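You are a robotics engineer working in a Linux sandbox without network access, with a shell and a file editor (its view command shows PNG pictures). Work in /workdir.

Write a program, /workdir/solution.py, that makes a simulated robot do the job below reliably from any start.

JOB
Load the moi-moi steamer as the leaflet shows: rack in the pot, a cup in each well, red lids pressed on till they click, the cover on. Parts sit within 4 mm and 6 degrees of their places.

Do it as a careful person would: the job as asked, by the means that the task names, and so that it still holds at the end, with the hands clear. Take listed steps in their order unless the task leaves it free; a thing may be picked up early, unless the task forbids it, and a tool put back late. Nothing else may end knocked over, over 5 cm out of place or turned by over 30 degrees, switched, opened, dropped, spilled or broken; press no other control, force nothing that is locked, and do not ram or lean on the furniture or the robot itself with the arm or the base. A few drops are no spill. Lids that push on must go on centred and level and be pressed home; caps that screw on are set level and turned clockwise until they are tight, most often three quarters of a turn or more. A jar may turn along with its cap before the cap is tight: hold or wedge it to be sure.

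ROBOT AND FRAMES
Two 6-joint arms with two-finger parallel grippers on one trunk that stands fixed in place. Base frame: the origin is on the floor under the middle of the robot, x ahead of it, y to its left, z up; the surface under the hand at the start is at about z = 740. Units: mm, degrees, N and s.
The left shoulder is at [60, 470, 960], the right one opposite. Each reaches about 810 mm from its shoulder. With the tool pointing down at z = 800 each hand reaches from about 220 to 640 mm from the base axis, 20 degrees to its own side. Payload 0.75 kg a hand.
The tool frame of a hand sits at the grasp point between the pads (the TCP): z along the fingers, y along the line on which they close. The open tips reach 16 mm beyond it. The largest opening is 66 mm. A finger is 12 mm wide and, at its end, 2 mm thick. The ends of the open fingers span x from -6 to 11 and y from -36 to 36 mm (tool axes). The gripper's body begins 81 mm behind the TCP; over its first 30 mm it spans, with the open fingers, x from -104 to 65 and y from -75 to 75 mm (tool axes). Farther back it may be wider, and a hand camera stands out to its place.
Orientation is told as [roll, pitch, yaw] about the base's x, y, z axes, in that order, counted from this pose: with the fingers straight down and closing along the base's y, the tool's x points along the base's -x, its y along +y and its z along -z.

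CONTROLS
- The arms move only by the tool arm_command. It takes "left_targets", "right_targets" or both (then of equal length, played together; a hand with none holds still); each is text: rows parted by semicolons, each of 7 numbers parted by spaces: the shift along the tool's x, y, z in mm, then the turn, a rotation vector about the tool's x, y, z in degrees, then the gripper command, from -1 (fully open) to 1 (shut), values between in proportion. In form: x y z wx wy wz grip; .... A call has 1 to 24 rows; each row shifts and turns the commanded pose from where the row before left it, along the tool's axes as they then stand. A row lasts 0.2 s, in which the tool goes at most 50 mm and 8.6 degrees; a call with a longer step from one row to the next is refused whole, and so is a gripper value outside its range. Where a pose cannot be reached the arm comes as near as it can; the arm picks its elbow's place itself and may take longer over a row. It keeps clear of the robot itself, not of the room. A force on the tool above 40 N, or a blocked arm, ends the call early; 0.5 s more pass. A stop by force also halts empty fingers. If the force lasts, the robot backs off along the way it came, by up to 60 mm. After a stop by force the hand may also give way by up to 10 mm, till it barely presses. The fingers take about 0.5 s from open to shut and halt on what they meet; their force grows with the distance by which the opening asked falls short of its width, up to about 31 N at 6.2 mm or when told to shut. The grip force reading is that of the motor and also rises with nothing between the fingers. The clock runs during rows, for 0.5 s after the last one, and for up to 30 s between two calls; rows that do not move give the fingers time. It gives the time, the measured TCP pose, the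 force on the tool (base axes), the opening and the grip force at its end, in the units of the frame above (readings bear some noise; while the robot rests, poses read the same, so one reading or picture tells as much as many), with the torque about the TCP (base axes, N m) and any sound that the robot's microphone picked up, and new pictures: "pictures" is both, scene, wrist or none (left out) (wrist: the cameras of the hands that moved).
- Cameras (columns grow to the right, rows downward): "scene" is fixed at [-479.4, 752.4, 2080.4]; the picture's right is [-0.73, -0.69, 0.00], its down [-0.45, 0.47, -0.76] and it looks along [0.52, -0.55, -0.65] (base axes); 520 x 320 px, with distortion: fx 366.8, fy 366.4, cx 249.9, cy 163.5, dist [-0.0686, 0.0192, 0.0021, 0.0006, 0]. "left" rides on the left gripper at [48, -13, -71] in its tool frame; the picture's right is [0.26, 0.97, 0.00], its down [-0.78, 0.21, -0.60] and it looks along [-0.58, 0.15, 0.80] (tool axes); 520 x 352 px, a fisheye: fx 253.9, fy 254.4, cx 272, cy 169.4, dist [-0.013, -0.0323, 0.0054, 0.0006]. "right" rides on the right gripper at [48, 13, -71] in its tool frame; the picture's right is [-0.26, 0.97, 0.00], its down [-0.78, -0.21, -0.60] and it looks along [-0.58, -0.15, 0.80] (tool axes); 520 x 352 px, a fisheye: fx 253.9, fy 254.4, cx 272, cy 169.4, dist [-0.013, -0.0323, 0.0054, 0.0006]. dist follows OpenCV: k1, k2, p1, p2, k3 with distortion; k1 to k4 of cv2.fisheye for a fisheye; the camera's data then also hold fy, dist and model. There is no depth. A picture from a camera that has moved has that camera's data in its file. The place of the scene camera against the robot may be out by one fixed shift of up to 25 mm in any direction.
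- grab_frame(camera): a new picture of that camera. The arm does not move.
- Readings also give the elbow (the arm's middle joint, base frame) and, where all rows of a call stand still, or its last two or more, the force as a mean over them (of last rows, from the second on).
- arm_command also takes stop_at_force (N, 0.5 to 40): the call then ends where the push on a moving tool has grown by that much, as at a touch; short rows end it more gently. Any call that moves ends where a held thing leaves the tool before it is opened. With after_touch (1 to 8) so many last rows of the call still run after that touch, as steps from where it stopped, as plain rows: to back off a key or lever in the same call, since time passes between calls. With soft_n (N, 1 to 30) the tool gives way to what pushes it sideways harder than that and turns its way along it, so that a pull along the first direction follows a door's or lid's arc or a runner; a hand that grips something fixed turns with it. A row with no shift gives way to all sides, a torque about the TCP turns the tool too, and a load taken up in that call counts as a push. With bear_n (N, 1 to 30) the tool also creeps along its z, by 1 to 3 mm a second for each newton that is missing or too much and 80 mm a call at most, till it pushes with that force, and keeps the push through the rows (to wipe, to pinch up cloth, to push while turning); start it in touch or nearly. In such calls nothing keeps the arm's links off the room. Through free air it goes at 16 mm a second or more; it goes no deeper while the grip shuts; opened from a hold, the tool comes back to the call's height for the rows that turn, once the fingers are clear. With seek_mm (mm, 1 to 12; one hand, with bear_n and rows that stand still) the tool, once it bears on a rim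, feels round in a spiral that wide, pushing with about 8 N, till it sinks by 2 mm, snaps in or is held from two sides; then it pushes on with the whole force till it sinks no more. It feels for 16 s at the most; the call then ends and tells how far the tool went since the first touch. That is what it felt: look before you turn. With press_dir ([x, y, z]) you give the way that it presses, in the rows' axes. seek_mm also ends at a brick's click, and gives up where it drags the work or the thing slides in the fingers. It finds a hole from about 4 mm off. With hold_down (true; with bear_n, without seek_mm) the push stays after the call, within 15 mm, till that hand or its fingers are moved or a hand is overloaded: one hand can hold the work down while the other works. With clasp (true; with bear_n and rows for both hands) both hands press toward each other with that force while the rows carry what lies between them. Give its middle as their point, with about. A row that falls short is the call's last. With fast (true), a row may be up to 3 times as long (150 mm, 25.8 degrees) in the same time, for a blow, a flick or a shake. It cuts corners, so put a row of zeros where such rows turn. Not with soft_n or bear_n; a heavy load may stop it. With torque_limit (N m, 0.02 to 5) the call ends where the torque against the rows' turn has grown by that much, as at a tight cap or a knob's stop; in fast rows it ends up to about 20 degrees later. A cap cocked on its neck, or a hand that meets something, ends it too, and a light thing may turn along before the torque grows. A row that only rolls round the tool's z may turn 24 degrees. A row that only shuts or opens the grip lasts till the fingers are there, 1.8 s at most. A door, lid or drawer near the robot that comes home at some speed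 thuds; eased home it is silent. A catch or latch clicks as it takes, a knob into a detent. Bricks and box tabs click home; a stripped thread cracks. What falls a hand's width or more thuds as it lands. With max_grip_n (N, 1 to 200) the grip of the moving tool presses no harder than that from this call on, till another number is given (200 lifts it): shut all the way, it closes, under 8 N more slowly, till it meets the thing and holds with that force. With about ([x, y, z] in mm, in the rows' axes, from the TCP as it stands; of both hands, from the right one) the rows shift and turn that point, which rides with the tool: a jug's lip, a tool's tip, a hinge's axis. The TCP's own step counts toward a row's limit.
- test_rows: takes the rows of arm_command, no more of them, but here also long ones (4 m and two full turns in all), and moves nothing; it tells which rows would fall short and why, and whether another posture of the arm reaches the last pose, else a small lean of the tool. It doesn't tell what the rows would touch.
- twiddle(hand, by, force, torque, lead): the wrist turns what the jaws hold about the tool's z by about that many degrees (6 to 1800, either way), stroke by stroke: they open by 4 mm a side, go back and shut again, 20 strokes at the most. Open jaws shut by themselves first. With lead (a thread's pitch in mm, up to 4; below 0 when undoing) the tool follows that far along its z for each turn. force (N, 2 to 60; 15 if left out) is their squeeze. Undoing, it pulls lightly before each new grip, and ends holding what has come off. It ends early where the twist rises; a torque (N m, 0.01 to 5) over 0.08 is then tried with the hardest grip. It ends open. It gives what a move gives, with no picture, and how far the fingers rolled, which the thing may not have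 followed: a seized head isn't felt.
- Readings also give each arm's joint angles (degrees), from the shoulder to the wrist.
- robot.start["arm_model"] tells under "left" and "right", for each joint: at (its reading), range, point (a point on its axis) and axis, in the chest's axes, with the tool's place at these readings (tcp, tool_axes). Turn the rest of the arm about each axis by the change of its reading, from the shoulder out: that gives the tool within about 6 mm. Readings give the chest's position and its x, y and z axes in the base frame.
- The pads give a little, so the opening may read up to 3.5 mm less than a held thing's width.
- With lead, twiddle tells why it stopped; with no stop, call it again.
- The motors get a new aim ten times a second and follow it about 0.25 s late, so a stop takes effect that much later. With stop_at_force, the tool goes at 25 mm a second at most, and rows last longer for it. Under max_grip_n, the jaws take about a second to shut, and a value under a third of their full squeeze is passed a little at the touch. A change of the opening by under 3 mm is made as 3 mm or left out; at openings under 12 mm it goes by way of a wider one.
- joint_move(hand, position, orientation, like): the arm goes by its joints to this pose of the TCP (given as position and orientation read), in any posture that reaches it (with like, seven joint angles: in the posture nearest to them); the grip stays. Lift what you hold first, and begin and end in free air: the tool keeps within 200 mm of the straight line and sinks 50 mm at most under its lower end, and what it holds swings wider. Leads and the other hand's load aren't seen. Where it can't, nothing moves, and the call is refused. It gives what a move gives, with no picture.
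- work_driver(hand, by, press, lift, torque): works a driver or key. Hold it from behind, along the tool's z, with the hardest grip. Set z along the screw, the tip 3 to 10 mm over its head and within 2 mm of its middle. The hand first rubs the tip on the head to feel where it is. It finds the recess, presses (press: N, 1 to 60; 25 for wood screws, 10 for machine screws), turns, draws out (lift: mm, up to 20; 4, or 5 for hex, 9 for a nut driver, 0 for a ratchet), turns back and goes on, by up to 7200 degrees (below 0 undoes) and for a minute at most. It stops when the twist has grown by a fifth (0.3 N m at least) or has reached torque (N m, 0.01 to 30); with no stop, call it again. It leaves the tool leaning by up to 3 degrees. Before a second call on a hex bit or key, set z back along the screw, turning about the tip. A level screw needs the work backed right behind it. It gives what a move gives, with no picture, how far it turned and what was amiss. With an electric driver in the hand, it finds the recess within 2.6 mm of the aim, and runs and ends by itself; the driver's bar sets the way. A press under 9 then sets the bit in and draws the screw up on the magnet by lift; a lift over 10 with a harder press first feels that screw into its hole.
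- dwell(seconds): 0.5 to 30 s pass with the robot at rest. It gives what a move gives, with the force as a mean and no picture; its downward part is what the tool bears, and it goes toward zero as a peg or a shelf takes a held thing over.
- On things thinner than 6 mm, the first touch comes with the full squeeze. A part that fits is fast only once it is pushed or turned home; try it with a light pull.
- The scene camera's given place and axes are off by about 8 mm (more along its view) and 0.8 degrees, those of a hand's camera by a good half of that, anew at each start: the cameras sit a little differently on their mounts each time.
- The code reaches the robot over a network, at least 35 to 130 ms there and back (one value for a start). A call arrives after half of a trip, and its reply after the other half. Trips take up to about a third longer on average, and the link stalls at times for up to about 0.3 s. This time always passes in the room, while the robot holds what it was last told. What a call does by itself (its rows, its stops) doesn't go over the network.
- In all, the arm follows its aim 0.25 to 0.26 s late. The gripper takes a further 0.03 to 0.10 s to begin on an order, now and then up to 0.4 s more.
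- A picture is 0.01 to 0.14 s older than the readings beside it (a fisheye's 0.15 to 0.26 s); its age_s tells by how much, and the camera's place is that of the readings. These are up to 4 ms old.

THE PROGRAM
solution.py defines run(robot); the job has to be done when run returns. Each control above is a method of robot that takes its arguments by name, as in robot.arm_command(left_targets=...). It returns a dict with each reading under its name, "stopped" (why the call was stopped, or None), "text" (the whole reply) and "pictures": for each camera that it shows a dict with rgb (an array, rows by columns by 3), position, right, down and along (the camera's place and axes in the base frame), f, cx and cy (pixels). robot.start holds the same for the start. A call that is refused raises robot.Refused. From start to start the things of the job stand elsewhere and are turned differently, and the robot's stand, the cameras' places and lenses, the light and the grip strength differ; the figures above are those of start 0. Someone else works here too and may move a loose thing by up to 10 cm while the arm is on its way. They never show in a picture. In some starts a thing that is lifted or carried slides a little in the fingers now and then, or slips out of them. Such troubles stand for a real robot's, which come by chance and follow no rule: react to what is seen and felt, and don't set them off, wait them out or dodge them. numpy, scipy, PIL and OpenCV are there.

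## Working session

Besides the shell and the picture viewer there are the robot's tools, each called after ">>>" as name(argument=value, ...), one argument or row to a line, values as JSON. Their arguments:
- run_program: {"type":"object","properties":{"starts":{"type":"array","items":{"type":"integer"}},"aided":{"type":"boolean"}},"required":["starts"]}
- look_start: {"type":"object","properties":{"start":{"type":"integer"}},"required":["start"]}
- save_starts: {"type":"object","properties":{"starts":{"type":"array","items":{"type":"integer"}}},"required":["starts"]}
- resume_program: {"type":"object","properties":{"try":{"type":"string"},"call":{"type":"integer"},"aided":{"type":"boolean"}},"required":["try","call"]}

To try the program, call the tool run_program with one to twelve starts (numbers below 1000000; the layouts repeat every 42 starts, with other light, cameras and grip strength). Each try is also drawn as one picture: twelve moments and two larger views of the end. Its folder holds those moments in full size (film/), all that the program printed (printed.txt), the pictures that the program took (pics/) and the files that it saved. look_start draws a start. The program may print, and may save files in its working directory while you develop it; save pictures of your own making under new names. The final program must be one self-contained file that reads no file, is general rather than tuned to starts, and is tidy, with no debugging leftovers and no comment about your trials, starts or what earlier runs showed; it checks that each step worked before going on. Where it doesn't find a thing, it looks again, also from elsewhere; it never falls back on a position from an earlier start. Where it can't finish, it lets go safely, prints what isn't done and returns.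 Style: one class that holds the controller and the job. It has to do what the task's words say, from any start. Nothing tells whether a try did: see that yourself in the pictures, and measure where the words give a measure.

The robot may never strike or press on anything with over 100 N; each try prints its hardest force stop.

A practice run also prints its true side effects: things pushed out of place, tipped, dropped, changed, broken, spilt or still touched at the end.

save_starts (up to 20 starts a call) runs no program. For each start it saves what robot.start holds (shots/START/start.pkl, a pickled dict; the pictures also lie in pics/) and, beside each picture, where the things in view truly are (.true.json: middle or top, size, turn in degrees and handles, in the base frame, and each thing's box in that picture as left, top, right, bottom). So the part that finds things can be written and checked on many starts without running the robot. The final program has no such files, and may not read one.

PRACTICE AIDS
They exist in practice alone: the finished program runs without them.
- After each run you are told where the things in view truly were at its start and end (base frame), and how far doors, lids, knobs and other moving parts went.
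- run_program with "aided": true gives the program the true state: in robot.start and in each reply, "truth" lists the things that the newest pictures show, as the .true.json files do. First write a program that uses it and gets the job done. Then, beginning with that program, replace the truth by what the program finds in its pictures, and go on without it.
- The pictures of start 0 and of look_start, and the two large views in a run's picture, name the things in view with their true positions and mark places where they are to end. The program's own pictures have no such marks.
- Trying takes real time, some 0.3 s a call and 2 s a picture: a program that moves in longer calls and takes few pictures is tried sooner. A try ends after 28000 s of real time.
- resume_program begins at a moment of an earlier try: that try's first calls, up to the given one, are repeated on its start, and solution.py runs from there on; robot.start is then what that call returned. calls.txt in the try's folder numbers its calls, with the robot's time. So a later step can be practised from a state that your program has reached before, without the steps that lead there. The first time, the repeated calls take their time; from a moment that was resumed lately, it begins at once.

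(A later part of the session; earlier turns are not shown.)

```bash
cd /workdir; cat src/c_vis.py src/d_cal.py
```

```text
    # ------------------------------------------------------------------ pictures

    @staticmethod
    def project(view, points):
        """Pixels of points given in the camera's axes."""
        r = np.hypot(points[..., 0], points[..., 1]) + 1e-9
        t = np.minimum(np.arctan2(r, points[..., 2]), 1.4)
        d = t * np.polyval(view.lens, t * t)
        return points[..., :2] * (d / r)[..., None] * view.focal + view.centre

    def pixels(self, view, points):
        return self.project(view, (points - view.eye) @ view.axes)

    @staticmethod
    def on_level(view, uv, z):
        """Where the rays through these pixels meet the height z."""
        x = (uv - view.centre) / view.focal
        d = np.hypot(x[..., 0], x[..., 1]) + 1e-9
        t = d
        for _ in range(10):
            t = d / np.polyval(view.lens, t * t)
        rays = np.concatenate([x * (np.sin(t) / d)[..., None], np.cos(t)[..., None]], -1) @ view.axes.T
        return view.eye + rays * ((z - view.eye[2]) / np.minimum(rays[..., 2], -1e-3))[..., None]

    def make_view(self, arm, picture):
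        """A hand camera's picture with its pose and its colour classes."""
        rgb = np.asarray(picture["rgb"], np.float32)
        view = Record(arm=arm, q=self.read_joints(arm), width=self.reply[arm.hand + "_grip_width"],
                      rgb=rgb, grey=rgb.mean(2), warmth=rgb[..., 0] - rgb[..., 2], specks=None,
                      orange=2 * np.maximum(rgb[..., 0] - rgb[..., 1], 0),
                      focal=np.array([picture["f"], picture["fy"]]),
                      centre=np.array([picture["cx"], picture["cy"]]),
                      lens=np.r_[np.asarray(picture["dist"])[3::-1], 1.0])
        view.shot = Record(arm=arm, q=view.q, sightings=[])
        self.update_pose(view)
        r, g, b = cv2.split(cv2.GaussianBlur(rgb, (0, 0), 0.8))
        cool = (b - r) / (b + r + 20)
        table = cool > 0.12
        view.cool = float(np.median(cool[table])) if table.mean() > 0.02 else 0.3
        hue = (g - b) / np.maximum(r - b, 1)
        view.colour = {"table": cool > 0.5 * view.cool,
                       "lid": (cool < -0.1) & (hue < 0.25) & (r > 50),
                       "cup": (cool < -0.15) & (hue >= 0.25) & (hue < 0.85) & (r > 60)}
        view.clear = self.clear_of_fingers(view)
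        return view

    def clear_of_fingers(self, view):
        """Mask of the pixels that show neither the fingers nor the dark round the lens."""
        rows, cols = view.grey.shape
        u, v = np.meshgrid(np.arange(cols), np.arange(rows))
        mask = (np.hypot(*(np.stack([u, v], -1) - view.centre).transpose(2, 0, 1) / view.focal[0]) < 0.98)
        mask = mask.astype(np.uint8)
        place, axes = self.camera_mount(view.arm, view.arm.mount)
        for side in (-1, 1):
            for corners in FINGER_BLOCKS:
                points = (corners + [0, view.width / 2, 0]) * [1, side, 1]
                for i, a in enumerate(points):
                    for j, b in enumerate(points[:i]):
                        edge = np.linspace(a, b, 6)
                        for c in points[:j]:
                            face = self.project(view, (np.vstack([edge, np.linspace(b, c, 6), np.linspace(c, a, 6)]) - place) @ axes)
                            cv2.fillPoly(mask, [np.round(face).astype(np.int32)], 0)
        return cv2.erode(mask, np.ones((7, 7), np.uint8), borderValue=0)

    @staticmethod
    def find_edges(image, uv, normals, reach):
        """Along each normal, the offset and the size of the steepest fall in the image."""
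        steps = np.arange(-reach - 2, reach + 2.01, 0.5)
        along = normals[:, ::-1] * [-1, 1]
        line = uv[:, None] + steps[None, :, None] * normals[:, None]
        profile = sum(sample(image, line + k * along[:, None]) for k in (-1, 0, 1)) / 3
        fall = -2 * ndimage.gaussian_filter1d(profile, 1.6, axis=1, order=1, mode="nearest")[:, 3:-3]
        i = np.clip(fall.argmax(1), 1, fall.shape[1] - 2)
        a, b, c = (fall[np.arange(len(uv)), i + k] for k in (-1, 0, 1))
        shift = 0.25 * (a - c) / np.minimum(a - 2 * b + c, -1e-9)
        return steps[3:-3][i] + np.clip(shift, -0.5, 0.5), b * ((b >= a) & (b >= c))

    def calibrate_mount(self, view):
        """Find how the camera sits on the hand from the outline of the open fingers."""
        points, tangents = [], []
        for side in (-1, 1):
            near, far = np.array([8.0, 1.44, 16.2]), np.array([-1.85, -0.12, 16.0])
            back, inner = np.array([0.197, 0.442, -1.0]), np.array([-0.369, 0.104, -1.0])
            tip = np.array([near[0], far[1], far[2]])
            for start, way, steps, sense in ((near, back, np.linspace(3, 28, 12), -1),
                                             (tip, far - tip, np.linspace(0.2, 0.8, 6), 1),
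                                             (far, inner, np.linspace(3, 45, 14), 1)):
                points += [(start + s * way + [0, view.width / 2, 0]) * [1, side, 1] for s in steps]
                tangents += [side * sense * way / np.linalg.norm(way) * [1, side, 1]] * len(steps)
        points, tangents = np.array(points), np.array(tangents)

        def seen(error, at=points):
            place, axes = self.camera_mount(view.arm, error)
            return self.project(view, (at - place) @ axes)

        def normals(error):
            d = seen(error, points + 0.1 * tangents) - seen(error)
            return d[:, ::-1] * [1, -1] / np.linalg.norm(d, axis=1)[:, None]

        light = view.rgb[..., 2] / np.median(view.rgb[..., 2][view.clear > 0])
        soft, inward = cv2.GaussianBlur(light, (0, 0), 1.5), normals(np.zeros(6))
        grid = np.mgrid[-14:15, -14:15, -14:15:2].reshape(3, -1).T
        uv = seen(np.zeros(6), points - grid[:, None])
        score = np.clip(sample(soft, uv - 3 * inward) - sample(soft, uv + 3 * inward), -0.5, 0.5)
        error = np.r_[grid[score.mean(1).argmax()], np.zeros(3)]
        spread = np.array([4.0, 4.0, 4.0, 0.25, 0.25, 0.25])
        for reach in (6, 4, 2, 2):
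            uv, n = seen(error), normals(error)
            offset, size = self.find_edges(light, uv, n, reach)
            J = np.array([((seen(error + 1e-3 * e) - uv) * n).sum(1) / 1e-3 for e in np.eye(6)]).T
            w = (size > 0.05) / (1 + (offset * 4 / reach) ** 2) / 0.5 ** 2
            error = error + np.linalg.solve(J.T @ (w[:, None] * J) + np.diag(spread ** -2),
                                            J.T @ (w * offset) - error / spread ** 2)
        if np.mean((size > 0.05) & (np.abs(offset) < 0.7)) < 0.7:
            return False
        view.arm.mount = error
        return True

    # ------------------------------------------------------------------ fitting parts

    @staticmethod
    def outline(kind, eye, count=72):
        """Points and outward directions of a part's outline as seen from `eye` (part's axes).

        A cup shows as its batter, bounded by the rim; the other parts by their silhouettes.
        """
        radii, heights = np.array(PARTS[kind].circles).T
        out = radial(np.arange(count) * 360.0 / count)
        scale = eye[2] / np.maximum(eye[2] - heights, 1.0)
        centres = np.outer(1 - scale, eye * [1, 1, 0])
        support = out @ centres.T + radii * scale
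        i = support.argmin(1) if kind == "cup" else support.argmax(1)
        keep = np.ones(count, bool)
        if kind == "cup":
            flat = centres[i] + out * (radii * scale)[i, None]
            keep = np.linalg.norm(flat - centres[1 - i], axis=1) < (radii * scale)[1 - i] - 0.4
            keep |= np.linalg.norm(centres[1]) < 1.5
        return (out * radii[i, None] + np.outer(heights[i], UP))[keep], out[keep]

    def match_outline(self, view, kind, p, R, reach):
        """Pair a part's outline with edges: part points, edge pixels, normals, share in view."""
        points, out = self.outline(kind, (view.eye - p) @ R)
        uv = self.pixels(view, p + points @ R.T)
        d = self.pixels(view, p + (points + 0.1 * np.cross(UP, out)) @ R.T) - uv
        normals = d[:, ::-1] * [-1, 1] / (np.linalg.norm(d, axis=1)[:, None] + 1e-12)
        offset, size = self.find_edges(view.orange if kind == "cup" else view.warmth, uv, normals, reach)
        edge = uv + offset[:, None] * normals
        inner, outer = edge - 3 * normals, edge + 3 * normals
        shown = (sample(view.clear, inner) > 0) & (sample(view.clear, outer) > 0)

        def coloured(name, at):
            return sample(view.colour[name].view(np.uint8), at) > 0

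        if kind in ("lid", "cup"):
            good = coloured(kind, inner) & ~coloured("lid", outer) & (size > 6)
        else:
            good = coloured("table", outer) & ~coloured("table", edge - 2 * normals) & (size > 3)
        good &= shown
        return points[good], edge[good], normals[good], len(points)

    @staticmethod
    def find_specks(view):
        """Middles of small dark spots: the rack's holes are among them."""
        if view.specks is None:
            shade = np.log(view.grey + 10)
            soft = cv2.GaussianBlur(shade, (0, 0), 1.5)
            dip = cv2.GaussianBlur(shade, (0, 0), 3.0) - soft
            xx, yy, xy = (cv2.Sobel(soft, -1, i, j) for i, j in ((2, 0), (0, 2), (1, 1)))
            y, x = np.nonzero((dip == cv2.dilate(dip, np.ones((5, 5)))) & (dip > 0.04)
                              & (xx * yy - xy * xy > 0.15 * (xx + yy) ** 2)
                              & (view.clear > 0) & ~view.colour["table"])
            shifts = [(a - b) / (2 * np.minimum(a - 2 * dip[y, x] + b, -1e-9))
                      for a, b in ((dip[y, x - 1], dip[y, x + 1]), (dip[y - 1, x], dip[y + 1, x]))]
            view.specks = np.vstack([np.stack([x + shifts[0], y + shifts[1]], 1), [[-99.0, -99.0]]])
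        return view.specks

    def match_holes(self, view, p, R, reach):
        """Pair the rack's holes with dark specks, as two measurements for each."""
        specks = self.find_specks(view)
        gap, j = cKDTree(specks).query(self.pixels(view, p + HOLES @ R.T))
        good = gap < reach
        return (np.repeat(HOLES[good], 2, 0), np.repeat(specks[j[good]], 2, 0),
                np.tile(np.eye(2), (good.sum(), 1)), 2 * len(HOLES))

    def fit(self, view, kind, p0, R0, spread, reaches, holes=False):
        """Refine a part's pose on a picture. `spread` is the doubt about p0, R0 in its own axes.

        The result's `share` tells how much of the part matched; `terms` and `gaps` hold what
        the picture alone says about the pose.
        """
        p, R = p0.copy(), R0.copy()
        prior = 1 / np.r_[spread, 0.2]
        swell = 0.0
        for reach in reaches:
            points, found, normals, total = (self.match_holes(view, p, R, reach) if holes
                                             else self.match_outline(view, kind, p, R, reach))
            if len(points) < 8:
                return None
            for _ in range(3):
                world = p + points @ R.T
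                uv = self.pixels(view, world)
                gap = ((uv - found) * normals).sum(1) + swell
                pull = np.stack([((self.pixels(view, world + 0.01 * e) - uv) * normals).sum(1) / 0.01
                                 for e in R.T], 1)
                J = np.c_[pull, np.radians(np.cross(points, pull)), np.full(len(gap), float(not holes))]
                w = 1 / (1 + (gap / max(0.5, reach / 4)) ** 2) ** 2 / 0.6 ** 2
                off = np.r_[(p - p0) @ R, angle_of(R0.T @ R), swell]
                normal, slope = J.T @ (w[:, None] * J), J.T @ (w * gap)
                step = -np.linalg.solve(normal + np.diag(prior ** 2), slope + off * prior ** 2)
                p, R, swell = p + R @ step[:3], R @ spin(step[3:6]), swell + step[6]
        near = np.abs(gap) < 1.0
        doubt = np.sqrt(np.diag(np.linalg.inv(normal + np.diag(prior ** 2))))
        slope = slope + normal @ step + np.r_[np.zeros(6), swell * prior[6] ** 2]
        normal = normal + np.diag([0, 0, 0, 0, 0, 1e-3, prior[6] ** 2])
        spare = normal[:5, 5:] @ np.linalg.inv(normal[5:, 5:])
        values, vectors = np.linalg.eigh(normal[:5, :5] - spare @ normal[5:, :5])
        root = np.sqrt(np.maximum(values, 1e-9))
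        return Record(kind=kind, p=p, R=R, share=near.sum() / total, agree=near.mean(), doubt=doubt,
                      raw=(points[near], found[near], normals[near], holes),
                      terms=root[:, None] * vectors.T,
                      gaps=vectors.T @ (slope[:5] - spare @ slope[5:]) / root)

    def spot_small(self, view, kind, z):
        """Rough places of the lids or cups that show, taking their tops to be at height z."""
        mask = cv2.morphologyEx(view.colour[kind].astype(np.uint8) & view.clear, cv2.MORPH_OPEN,
                                np.ones((3, 3), np.uint8))
        places = []
        for contour in cv2.findContours(mask, cv2.RETR_EXTERNAL, cv2.CHAIN_APPROX_NONE)[0]:
            if len(contour) < 20:
                continue
            flat = self.on_level(view, contour[:, 0].astype(float), z - 5)[:, :2]
            middle, radius = cv2.minEnclosingCircle(flat.astype(np.float32))
            if 0.55 < radius / PARTS[kind].circles[0][0] < 1.7 and apart(middle, view.eye) < 2.2 * (view.eye[2] - z) + 60:
                places.append(np.array([middle[0], middle[1], z]))
        return places

    def from_above(self, view, mask, z):
        """A mask of the picture, laid onto the table's grid at height z."""
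        uv = self.pixels(view, GRID + z * UP).astype(np.float32)
        return cv2.remap((mask & (view.clear > 0)).astype(np.float32), uv, None, cv2.INTER_LINEAR)

    def spot_large(self, views, kind, foot=TABLE_Z):
        """Score, on the table's grid, of a circle of this part's size against the table."""
        z, radius = foot + PARTS[kind].level, PARTS[kind].radius
        score = np.zeros(GRID.shape[:2], np.float32)
        for view in views:
            near = np.linalg.norm(GRID[..., :2] - view.eye[:2], axis=2) < 2.0 * (view.eye[2] - z) + 50
            table, other = (self.from_above(view, mask, z) * near
                            for mask in (view.colour["table"], ~view.colour["table"]))
            for out in radial(np.arange(0.0, 360.0, 7.5))[:, :2]:
                inner, outer = (-np.round(out * (radius + d) / CELL).astype(int) for d in (-6, 6))
                score += np.roll(other, inner, (0, 1)) * np.roll(table, outer, (0, 1)) / 48
        return cv2.GaussianBlur(score, (0, 0), 1.0)

    def lock_holes(self, view, p, shift):
        """The rack's pose from its holes, within `shift` of p; its turn is known up to 60 degrees."""
        specks = self.on_level(view, self.find_specks(view), p[2])[:, :2] - p[:2]
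        specks = specks[np.linalg.norm(specks, axis=1) < 95 + shift]
        if len(specks) < 8:
            return None
        trials = []
        for yaw in np.arange(0.0, 60.0, 1.5):
            votes = (specks[:, None] - (HOLES @ turn(2, yaw).T)[None, :, :2]).reshape(-1, 2)
            tally = np.histogram2d(*votes.T, bins=2 * shift, range=[[-shift, shift]] * 2)[0]
            tally = ndimage.gaussian_filter(tally, 1.0, mode="constant")
            best = np.unravel_index(tally.argmax(), tally.shape)
            trials.append((tally[best], yaw, np.r_[np.array(best) - shift + 0.5, 0.0]))
        fits = [self.fit(view, "rack", p + step, turn(2, yaw), [5, 5, 2, 1, 1, 3], (2.5, 2, 1.5, 1.2), True)
                for _, yaw, step in sorted(trials, key=lambda t: -t[0])[:4]]
        return max((f for f in fits if f), key=lambda f: f.share, default=None)


    # ------------------------------------------------------------------ calibration

    @staticmethod
    def new_part(kind, place, foot=TABLE_Z, yaw=None, seat=None):
        """A part at rest. It is also a landmark, so a part that has moved gets a new record."""
        z = foot + PARTS[kind].level
        return Part(kind=kind, p=np.array([place[0], place[1], z]), z=z, yaw=yaw, seat=seat)

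    def add_sighting(self, view, part, fit):
        """Keep what a fit says about the part's pose against the camera."""
        ray = (fit.p - view.eye) @ fit.R
        floor = np.diag([0.3, 0.3, 0.3, 0.3, 0.3]) ** 2
        floor[:3, :3] += np.outer(ray, ray) * 0.004 ** 2 + np.eye(3) * (ray @ ray) * 0.001 ** 2
        scale = np.linalg.inv(np.linalg.cholesky(np.eye(5) + fit.terms @ floor @ fit.terms.T))
        view.shot.sightings.append(Record(
            part=part, p=(fit.p - view.eye) @ view.axes, R=view.axes.T @ fit.R,
            terms=scale @ fit.terms, gaps=scale @ fit.gaps))

    @staticmethod
    def mismatch(sighting, eye, axes):
        """The sighted pose, and how far the upright landmark is from it, in standard errors."""
        p, R = eye + axes @ sighting.p, axes @ sighting.R
        off = np.r_[(sighting.part.p - p) @ R, np.degrees([-R[2, 1], R[2, 0]])]
        return p, R, sighting.terms @ off + sighting.gaps

    def calibrate(self, rounds=2):
        """Solve for both arms' errors and the landmarks' places from all sightings so far."""
        marks = list({s.part for shot in self.shots for s in shot.sightings})
        n = len(ARM_SPREAD)
        column = {part: 2 * n + 3 * i for i, part in enumerate(marks)}
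        prior = np.concatenate([ARM_SPREAD, ARM_SPREAD]
                               + [[300.0, 300.0, 1.0 if part.seat else 0.2] for part in marks]) ** -2
        for _ in range(rounds):
            normal = np.diag(prior)
            slope = prior * np.concatenate([arm.errors for arm in self.arms]
                                           + [[0.0, 0.0, part.p[2] - part.z] for part in marks])
            for shot in self.shots:
                tool, eye, axes = self.camera_pose(shot.arm, shot.q)
                joints = self.jacobian(tool, eye)
                motion = np.c_[joints, joints * self.gravity(shot.arm, shot.q), np.kron(np.eye(2), tool.R)]
                for s in shot.sightings:
                    p, R, gap = self.mismatch(s, eye, axes)
                    shift = motion[:3] + np.radians(np.cross(motion[3:].T, p - eye)).T
                    J = np.c_[-s.terms @ np.vstack([R.T @ shift, (R.T @ motion[3:])[:2]]),
                              s.terms[:, :3] @ R.T]
                    at = np.r_[np.arange(n) + n * self.arms.index(shot.arm), column[s.part] + np.arange(3)]
                    s.misfit = float(np.linalg.norm(gap))
                    w = 1 / (1 + s.misfit ** 2 / 9)
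                    normal[np.ix_(at, at)] += w * J.T @ J
                    slope[at] += w * J.T @ gap
            step = -np.linalg.solve(normal, slope)
            for i, arm in enumerate(self.arms):
                arm.errors = arm.errors + step[n * i:n * i + n]
            for part in marks:
                part.p = part.p + step[column[part]:column[part] + 3]

    def update_pose(self, view):
        view.tool, view.eye, view.axes = self.camera_pose(view.arm, view.q)

    def as_seen(self, view, point):
        """A point of the map, shifted as the landmarks round it are in this picture."""
        rows, gaps = [np.diag([1 / 2.0] * 3 + [1 / 0.3] * 3)], [np.zeros(6)]
        for s in view.shot.sightings:
            p, R, gap = self.mismatch(s, view.eye, view.axes)
            shift = np.c_[np.eye(3), np.radians(np.cross(np.eye(3), p - point)).T]
            weight = 1 / np.sqrt(1 + gap @ gap / 25) / (1 + np.linalg.norm(p - point) / 150)
            rows.append(weight * s.terms @ np.vstack([R.T @ shift, np.c_[np.zeros((2, 3)), R.T[:2]]]))
            gaps.append(weight * gap)
        return point - np.linalg.lstsq(np.vstack(rows), np.concatenate(gaps), rcond=None)[0][:3]
```

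```bash
cd /workdir; cat src/e_move.py src/f_map.py src/g_turn.py src/h_plan.py
```

```text
    # ------------------------------------------------------------------ motion

    def tool_pose(self, arm):
        return self.chain(arm, self.true_joints(arm, self.read_joints(arm)))

    def joints_for(self, arm, p, R):
        """The joint readings at which the tool truly has this pose, or None."""
        q = self.inverse(arm, p, R)
        return None if q is None else 2 * q - self.true_joints(arm, q)

    def reaches(self, arm, p, R, spare=0.0):
        """Whether the arm can take this pose with `spare` mm of stretch left."""
        wrist = p - arm.tool * R[:, 2] - arm.shoulder
        if np.linalg.norm(wrist) > STRETCH - spare or np.hypot(*wrist[:2]) < 170:
            return False
        q = self.joints_for(arm, p, R)
        return bool(np.all((q > arm.limits[:, 0] + LIMIT_MARGIN) & (q < arm.limits[:, 1] - LIMIT_MARGIN)))

    @staticmethod
    def within_reach(arm, p, R):
        """The place, drawn toward the shoulder as far as the arm's length demands."""
        wrist = p - arm.tool * R[:, 2] - arm.shoulder
        excess = np.hypot(*wrist[:2]) - np.sqrt(max(STRETCH ** 2 - wrist[2] ** 2, 0.0))
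        return p - max(excess, 0.0) * radial(bearing(wrist))

    def route(self, arm, start, goal, step):
        """Joint angles along a way that swings round the shoulder and keeps a load upright."""
        a, b = self.chain(arm, start), self.chain(arm, goal)
        swing = arm.side * (goal[5] - start[5] - goal[0] + start[0])
        swing += wrap(bearing(b.R[:, 1]) - bearing(a.R[:, 1]) - swing)
        rest = angle_of(a.R.T @ turn(2, -swing) @ b.R)
        ends = [np.array([bearing(w), np.hypot(*w[:2]), w[2]])
                for w in (a.points[3] - arm.shoulder, b.points[3] - arm.shoulder)]
        rows = int(np.ceil(max(np.linalg.norm(b.p - a.p) / step, np.hypot(swing, np.linalg.norm(rest)) / 7.5, 1e-3)))
        paces = np.r_[0.5, np.ones(rows - 1), 0.5] if rows > 1 else np.ones(1)
        path = []
        for t in np.cumsum(paces)[:-1] / paces.sum():
            heading, radius, height = ends[0] + t * (ends[1] - ends[0])
            R = turn(2, t * swing) @ a.R @ spin(t * rest)
            path.append(self.inverse(arm, arm.shoulder + radius * radial(heading) + height * UP
                                     + arm.tool * R[:, 2], R))
        return path + [goal]

    def rows_for(self, arm, path):
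        """Rows, as text, that take the command through these joint angles."""
        poses = [self.chain(arm, q) for q in [arm.command] + path]
        grip = 1 - 2 * arm.opening / WIDEST
        return ";".join(" ".join(f"{x:.4f}" for x in (*(b.p - a.p) @ a.R, *angle_of(a.R.T @ b.R), grip))
                        for a, b in zip(poses, poses[1:]))

    def send(self, arm, path, still=2, picture=False, **options):
        """Play commanded joint angles as rows. Returns why the arm stopped early, or None."""
        steps = [arm.command]
        for q in path:
            a, b = self.chain(arm, steps[-1]), self.chain(arm, q)
            pieces = max(np.linalg.norm(b.p - a.p) / 46, np.linalg.norm(angle_of(a.R.T @ b.R)) / 8.2)
            steps += list(np.linspace(steps[-1], q, int(pieces) + 2)[1:])
        steps = steps[1:] + steps[-1:] * still
        while steps:
            rows, steps = steps[:24], steps[24:]
            shown = {"pictures": "wrist"} if picture and not steps else {}
            self.reply = self.robot.arm_command(**{arm.hand + "_targets": self.rows_for(arm, rows)},
                                                **shown, **options)
            arm.command = rows[-1]
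            stopped = self.reply["stopped"] or ("out of reach" if "out of reach" in self.reply["text"] else None)
            if stopped:
                print("STOPPED", stopped, [l for l in self.reply["text"].split("\n") if "reach" in l])
                arm.command = self.read_joints(arm)
                return stopped
        return None

    def spares_body(self, arm, p, R):
        """Whether the hand stays clear of the robot's own body on its way down to this pose."""
        if p[0] > 300:
            return True
        self.make_way(arm)
        low, high = (self.joints_for(arm, self.within_reach(arm, p + [-5, 0, z], R), R) for z in (-6, 100))
        path = self.route(arm, arm.command, high, 100.0)[::-3][::-1] + [low]
        return "body" not in self.robot.test_rows(**{arm.hand + "_targets": self.rows_for(arm, path)})["text"]

    def move(self, arm, p, R, step=36.0, **options):
        """Move the tool to a true pose. Each joint's command leads by what its friction holds back."""
        goal = self.joints_for(arm, self.within_reach(arm, p, R), R)
        last = start = self.read_joints(arm)
        commands = []
        for q in self.route(arm, start, goal, step):
            turning = np.abs(q - last) > 0.04
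            arm.sense, last = np.where(turning, np.sign(q - last), arm.sense), np.where(turning, q, last)
            commands.append(q + STEADY_LAG + FRICTION * arm.sense)
            commands[-1][2] = max(commands[-1][2], arm.crook + 5)
        stopped = self.send(arm, commands, **options)
        if not stopped and options.get("still", 2):
            # Rows are steps, so the command is known only by where the arm comes to rest.
            arm.command = arm.command + self.read_joints(arm) - goal
        return stopped

    def place_of(self, arm, point):
        """Where a point, given in the tool's axes, is."""
        tool = self.tool_pose(arm)
        return tool.p + tool.R @ point

    def glide(self, arm, point, target):
        """A short step down and aside that brings a point of the tool to the target.

        The elbow, which would stick and slip, rests; shoulder and wrist keep turning the same way.
        """
        tool, used = self.tool_pose(arm), [0, 1, 4]
        at = tool.p + tool.R @ point
        change = np.zeros(6)
        change[used] = np.linalg.solve(self.jacobian(tool, at)[:3, used], (target - at) * [0.8, 0.8, 1.0])
        change[np.abs(change) < 0.05] = 0
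        backing = change * arm.sense < 0
        arm.sense = np.where(change != 0, np.sign(change), arm.sense)
        edge = self.read_joints(arm) + STEADY_LAG + FRICTION * arm.sense
        return self.send(arm, np.linspace(arm.command, np.where(backing, edge, arm.command) + change, 3)[1:], still=0)

    def line_up(self, arm, point, target, tolerance):
        """Come down in even steps till a point of the tool is at the target, which lies in free air."""
        R = self.tool_pose(arm).R
        for tries in range(6):
            for _ in range(12):
                miss = self.place_of(arm, point) - target
                print("      miss", miss)
                if miss[2] < 2.5:
                    break
                if self.glide(arm, point, target + miss[2] * (1 - 1 / np.ceil(miss[2] / 10)) * UP):
                    raise Setback("the hand met something")
            if miss[2] < 2.5 and np.hypot(*miss[:2]) < tolerance * (1 + tries / 5):
                return
            self.move(arm, target + 30 * UP - R @ point, R, step=15.0)
        raise Setback("the hand could not be lined up")

    def sink(self, arm, depth, **options):
        """Lower the command by the shoulder alone: the other joints stay put, also at a touch."""
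        command = arm.command.copy()
        command[1] += np.degrees(depth / apart(self.chain(arm, command).p, arm.shoulder))
        return self.send(arm, [command], still=0, **options)

    def make_way(self, arm):
        for other in self.arms:
            if other is not arm:
                self.park(other)

    def travel(self, arm, p, R, **options):
        """Go to a pose, once the other arm is out of the way."""
        self.make_way(arm)
        arm.parked = False
        self.go_over(arm, p, R, **options)

    def park(self, arm):
        if not arm.parked:
            self.go_over(arm, np.array([340.0, 500.0 * arm.side, 1000.0]), aim(0, 0), still=0)
            arm.parked = True

    def go_over(self, arm, p, R, **options):
        """Go to a pose by way of a height at which the hand and its load clear everything."""
        height = TABLE_Z + 160 + (PARTS[arm.load.kind].hold - 10 if arm.load else 0)
        tool = self.tool_pose(arm)
        for place, axes in ((tool.p, tool.R), (p, R)):
            if place[2] < height - 10 and self.move(arm, np.r_[place[:2], height], axes, still=0):
                raise Setback("the arm was stopped on its way")
        if self.move(arm, p, R, **options):
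            raise Setback("the arm was stopped on its way")

    def set_opening(self, arm, opening, **options):
        arm.opening = opening
        self.send(arm, [], still=3, **options)
        return self.reply[arm.hand + "_grip_width"]

    # ------------------------------------------------------------------ finding things

    def fresh_view(self, arm):
        view = self.make_view(arm, self.reply["pictures"][arm.hand])
        self.shots.append(view.shot)
        return view

    def find_small(self, view, leeway):
        """Fits of all lids and cups that stand on the table in this picture."""
        fits = []
        for kind in ("lid", "cup"):
            z = TABLE_Z + PARTS[kind].level
            for p in self.spot_small(view, kind, z):
                fit = self.fit(view, kind, p, np.eye(3), [12, 12, leeway, leeway / 5, leeway / 5, 1],
                               self.reaches_for(view, p, 9.0))
                if (fit and fit.share > 0.55 and fit.agree > 0.8 and abs(fit.p[2] - z) < 3 * leeway
                        and tilt_of(fit.R) < 3 + leeway / 2 and self.on_table(view, fit.p)):
                    fits.append(fit)
        return fits

    def on_table(self, view, p):
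        """Whether the table shows round a small part, as it does not round one drawn on the leaflet."""
        uv = self.pixels(view, p + 42 * radial(ALL_YAWS))
        shown = sample(view.clear, uv) > 0
        return (sample(view.colour["table"].view(np.uint8), uv) * shown).sum() > 0.4 * shown.sum()

    @staticmethod
    def reaches_for(view, p, doubt):
        """Narrowing search widths, in pixels, for a part whose place is in doubt by so many mm."""
        first = float(np.clip(doubt * view.focal[0] / np.linalg.norm(p - view.eye), 3, 16).round())
        return [first] + [r for r in (8, 5, 3) if r < first] + [2]

    def refit(self, view, kind, p, doubt=4.0, R=np.eye(3), leeway=1.5, holes=False):
        """Fit a part that should stand near p; None if the picture does not bear it out."""
        ray = (p - view.eye) @ view.axes
        if np.linalg.norm(ray) > 650 or ray[2] < 0.3 * np.linalg.norm(ray) - PARTS[kind].radius:
            return None
        fit = self.fit(view, kind, p, R, [doubt, doubt, leeway, leeway / 2, leeway / 2, 3],
                       self.reaches_for(view, p, doubt if holes else 1.5 * doubt), holes)
        least = 0.1 if holes else 0.3 if kind in ("lid", "cup") else 0.2
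        if (fit and fit.share > least and fit.agree > 0.7 and apart(fit.p, p) < 3 * doubt
                and abs(fit.p[2] - p[2]) < 3 * leeway):
            return fit
        return None

    def gather_small(self, views, leeway):
        """Group the lids and cups seen in these pictures, calibrating along the way."""
        parts = []
        for view in views:
            view.shot.sightings = []
        for view in views:
            self.update_pose(view)
            for fit in self.find_small(view, leeway):
                same = [part for part in parts if part.kind == fit.kind and apart(part.p, fit.p) < 38]
                if not same:
                    parts.append(self.new_part(fit.kind, fit.p))
                self.add_sighting(view, min(same or parts[-1:], key=lambda part: apart(part.p, fit.p)), fit)
            if leeway > 5 or view is views[-1]:
                self.calibrate()
        return parts

    def find_large(self, views, kinds):
        """Find these large parts on the table; they do not overlap each other or the known ones."""
        found = []
        for view in views:
            self.update_pose(view)
        scores = {kind: self.spot_large(views, kind) for kind in kinds}
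        for _ in range(2 * len(kinds)):
            for kind, score in scores.items():
                for other in self.parts + found:
                    if other.kind != kind and not other.seat:
                        score[np.linalg.norm(GRID[..., :2] - other.p[:2], axis=2)
                              < PARTS[kind].radius + PARTS[other.kind].radius - 15] = 0
            if not scores:
                break
            kind = max(scores, key=lambda k: scores[k].max())
            part = self.new_part(kind, GRID[np.unravel_index(scores[kind].argmax(), scores[kind].shape)])
            fits = [(view, self.refit(view, kind, part.p, 5.0, leeway=3.0)) for view in views]
            if sum(fit.share for _, fit in fits if fit) > 0.35:
                found.append(part)
                del scores[kind]
                for view, fit in fits:
                    if fit:
                        self.add_sighting(view, part, fit)
            else:
                scores[kind][np.linalg.norm(GRID[..., :2] - part.p[:2], axis=2) < 25] = 0
        self.calibrate()
        return found

    def handle_bearing(self, views, pot):
        """The bearing, within 90 degrees of straight ahead, of one of the pot's two handles."""
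        tube = [(137, y) for y in (-12, 0, 12)] + [(x, y) for x in (120, 125, 130) for y in (-27, 27)]
        beside = [(147, y) for y in (-12, 0, 12)] + [(x, y) for x in (122, 127) for y in (-38, -16, 16, 38)]
        yaws = np.arange(-90.0, 90.0, 0.5)
        score = np.zeros(len(yaws))
        for view in views:
            for points, sign in ((tube, 1), (beside, -1)):
                along, across = np.array(points, float).T[..., None, None]
                out = along * radial(yaws) + across * radial(yaws + 90)
                for end in (out, -out):
                    uv = self.pixels(view, pot.p + end - 11 * UP)
                    other = (~view.colour["table"] & (view.clear > 0)).astype(np.float32)
                    score += sign * sample(other, uv).mean(0)
        return yaws[ndimage.gaussian_filter1d(score, 3, mode="wrap").argmax()]

    def well_contrast(self, view, p, R):
        """How plainly the rims of five wells show if the rack has this pose."""
        out = radial(np.arange(0.0, 360.0, 10.0))
        middles = WELL_ORBIT * radial(np.arange(0.0, 360.0, 72.0))[:, None] + WELL_DEPTH * UP
        shade = np.log(cv2.GaussianBlur(view.grey, (0, 0), 0.7) + 10)
        uvs = [self.pixels(view, p + (middles + (WELL_RADIUS + d) * out) @ R.T) for d in (-2.5, 0.0, 2.5)]
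        inner, rim, outer = (sample(shade, uv) for uv in uvs)
        shown = sample(view.clear, uvs[1]) > 0
        return float((np.minimum(np.abs(rim - inner) + np.abs(rim - outer), 0.4) * shown).sum())

    # ------------------------------------------------------------------ planning

    @staticmethod
    def grip_point(kind):
        """The point of the tool that holds a part of this kind."""
        bite = PARTS[kind].bite
        return np.array([3.0 - 0.085 * bite, 0.0, 16.0 - bite])

    def grip_place(self, kind, p, R):
        """Where the tool with axes R is when it holds an upright part at p."""
        return p + (PARTS[kind].hold - PARTS[kind].level) * UP - R @ self.grip_point(kind)

    def clearance(self, p, R, opening, parts):
        """Least gap between the hand and these parts."""
        d = np.repeat(np.arange(0.0, 61.0, 10.0), 2)
        finger = np.c_[np.where(np.arange(len(d)) % 2, 8 + 0.2 * d, -2 - 0.37 * d), opening / 2 + 2 + 0.5 * d, 16 - d]
        points = p + np.vstack([finger, finger * [1, -1, 1], HAND_HULL]) @ R.T
        gaps = [points[len(d) * 2:, 2].min() - TABLE_Z]
        for part in parts:
            r = np.hypot(*(points - part.p)[:, :2].T)
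            z = points[:, 2] - part.p[2] + PARTS[part.kind].level
            gaps += [np.maximum(np.maximum(inner - r, r - outer), z - top).min()
                     for inner, outer, top in PARTS[part.kind].solids]
        return min(gaps)

    def merit(self, arm, kind, p, R, opening, parts):
        """How well a hand with axes R can hold a part at p; None if it cannot."""
        at = self.grip_place(kind, p, R)
        if not (self.reaches(arm, at, R, 4.0) and self.reaches(arm, at + 40 * UP, R)):
            return None
        gap = self.clearance(at, R, opening, parts)
        if gap < 4:
            return None
        stretch = np.linalg.norm(at - arm.tool * R[:, 2] - arm.shoulder)
        return min(gap, 18.0) - max(stretch - 540, 0) / 8 - abs(self.joints_for(arm, at, R)[5]) / 60

    def best_yaw(self, arm, kind, p, lean, yaws, opening, parts):
        """The merit and the yaw of the best of these ways to hold a part at p, or None."""
        merits = [(self.merit(arm, kind, p, aim(yaw, lean), opening, parts), yaw) for yaw in yaws]
        for merit, yaw in sorted((m for m in merits if m[0] is not None), reverse=True):
            if self.spares_body(arm, self.grip_place(kind, p, aim(yaw, lean)), aim(yaw, lean)):
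                return merit, yaw
        return None

    def plan(self, part, goal, leans, yaws=ALL_YAWS, arms=None):
        """The best way to take a part to the place `goal`, setting it down at one of `yaws`, or None."""
        others = [other for other in self.parts if other is not part]
        plans = []
        for arm in arms or self.arms:
            for lean in leans:
                put = self.best_yaw(arm, part.kind, goal, lean, yaws, PARTS[part.kind].width + 8, others)
                take = put and self.best_yaw(arm, part.kind, part.p, lean, ALL_YAWS, WIDEST, others)
                if take:
                    plans.append(Record(arm=arm, lean=lean, take=take[1], put=put[1],
                                        merit=take[0] + put[0] - abs(lean - 15) / 2))
        return max(plans, key=lambda plan: plan.merit, default=None)

    def free_spots(self, kind, near, way, but=None):
        """Places near `near` where a part can stand and be taken again, clear of the pot's way."""
        room = CELL * ndimage.distance_transform_edt(self.table) + 25
        for other in self.parts:
            if other is not but:
                room = np.minimum(room, off_line(GRID, other.p, other.p) - PARTS[other.kind].radius)
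        for a, b in zip(way, way[1:]):
            room = np.minimum(room, off_line(GRID, a, b) - PARTS["pot"].radius - 10)
        room -= PARTS[kind].radius
        stretch = np.min([off_line(GRID, arm.shoulder, arm.shoulder) for arm in self.arms], 0)
        cost = off_line(GRID, near, near) + 3 * np.maximum(np.abs(stretch - 420) - 110, 0) - 4 * np.minimum(room, 60)
        cost[(GRID[..., 0] < 280) | (room < (35 if kind in ("lid", "cup") else 15))] = np.inf
        for _ in range(12):
            cell = np.unravel_index(cost.argmin(), cost.shape)
            if np.isinf(cost[cell]):
                return
            yield GRID[cell] + (TABLE_Z + PARTS[kind].level) * UP
            cost[off_line(GRID, GRID[cell], GRID[cell]) < 40] = np.inf

    def in_the_way(self, way):
        """The parts on the table that the pot would come too near on this way."""
        return [part for part in self.parts if part.kind != "pot" and not part.seat
                and min(off_line(part.p, a, b) for a, b in zip(way, way[1:]))
                < PARTS["pot"].radius + PARTS[part.kind].radius + (25 if part.kind in ("lid", "cup") else 14)]

    def pot_way(self):
        """Corners of the way to the station that has least in it."""
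        start = self.the("pot").p
        aside = np.cross(UP, radial(bearing(STATION - start)))
        ways = [[start, STATION]] + [[start, (start + STATION) / 2 + d * aside, STATION] for d in (30, -30, 60, -60)]
        return min(ways, key=lambda way: len(way) + sum(PARTS[part.kind].radius / 25 for part in self.in_the_way(way)))
```

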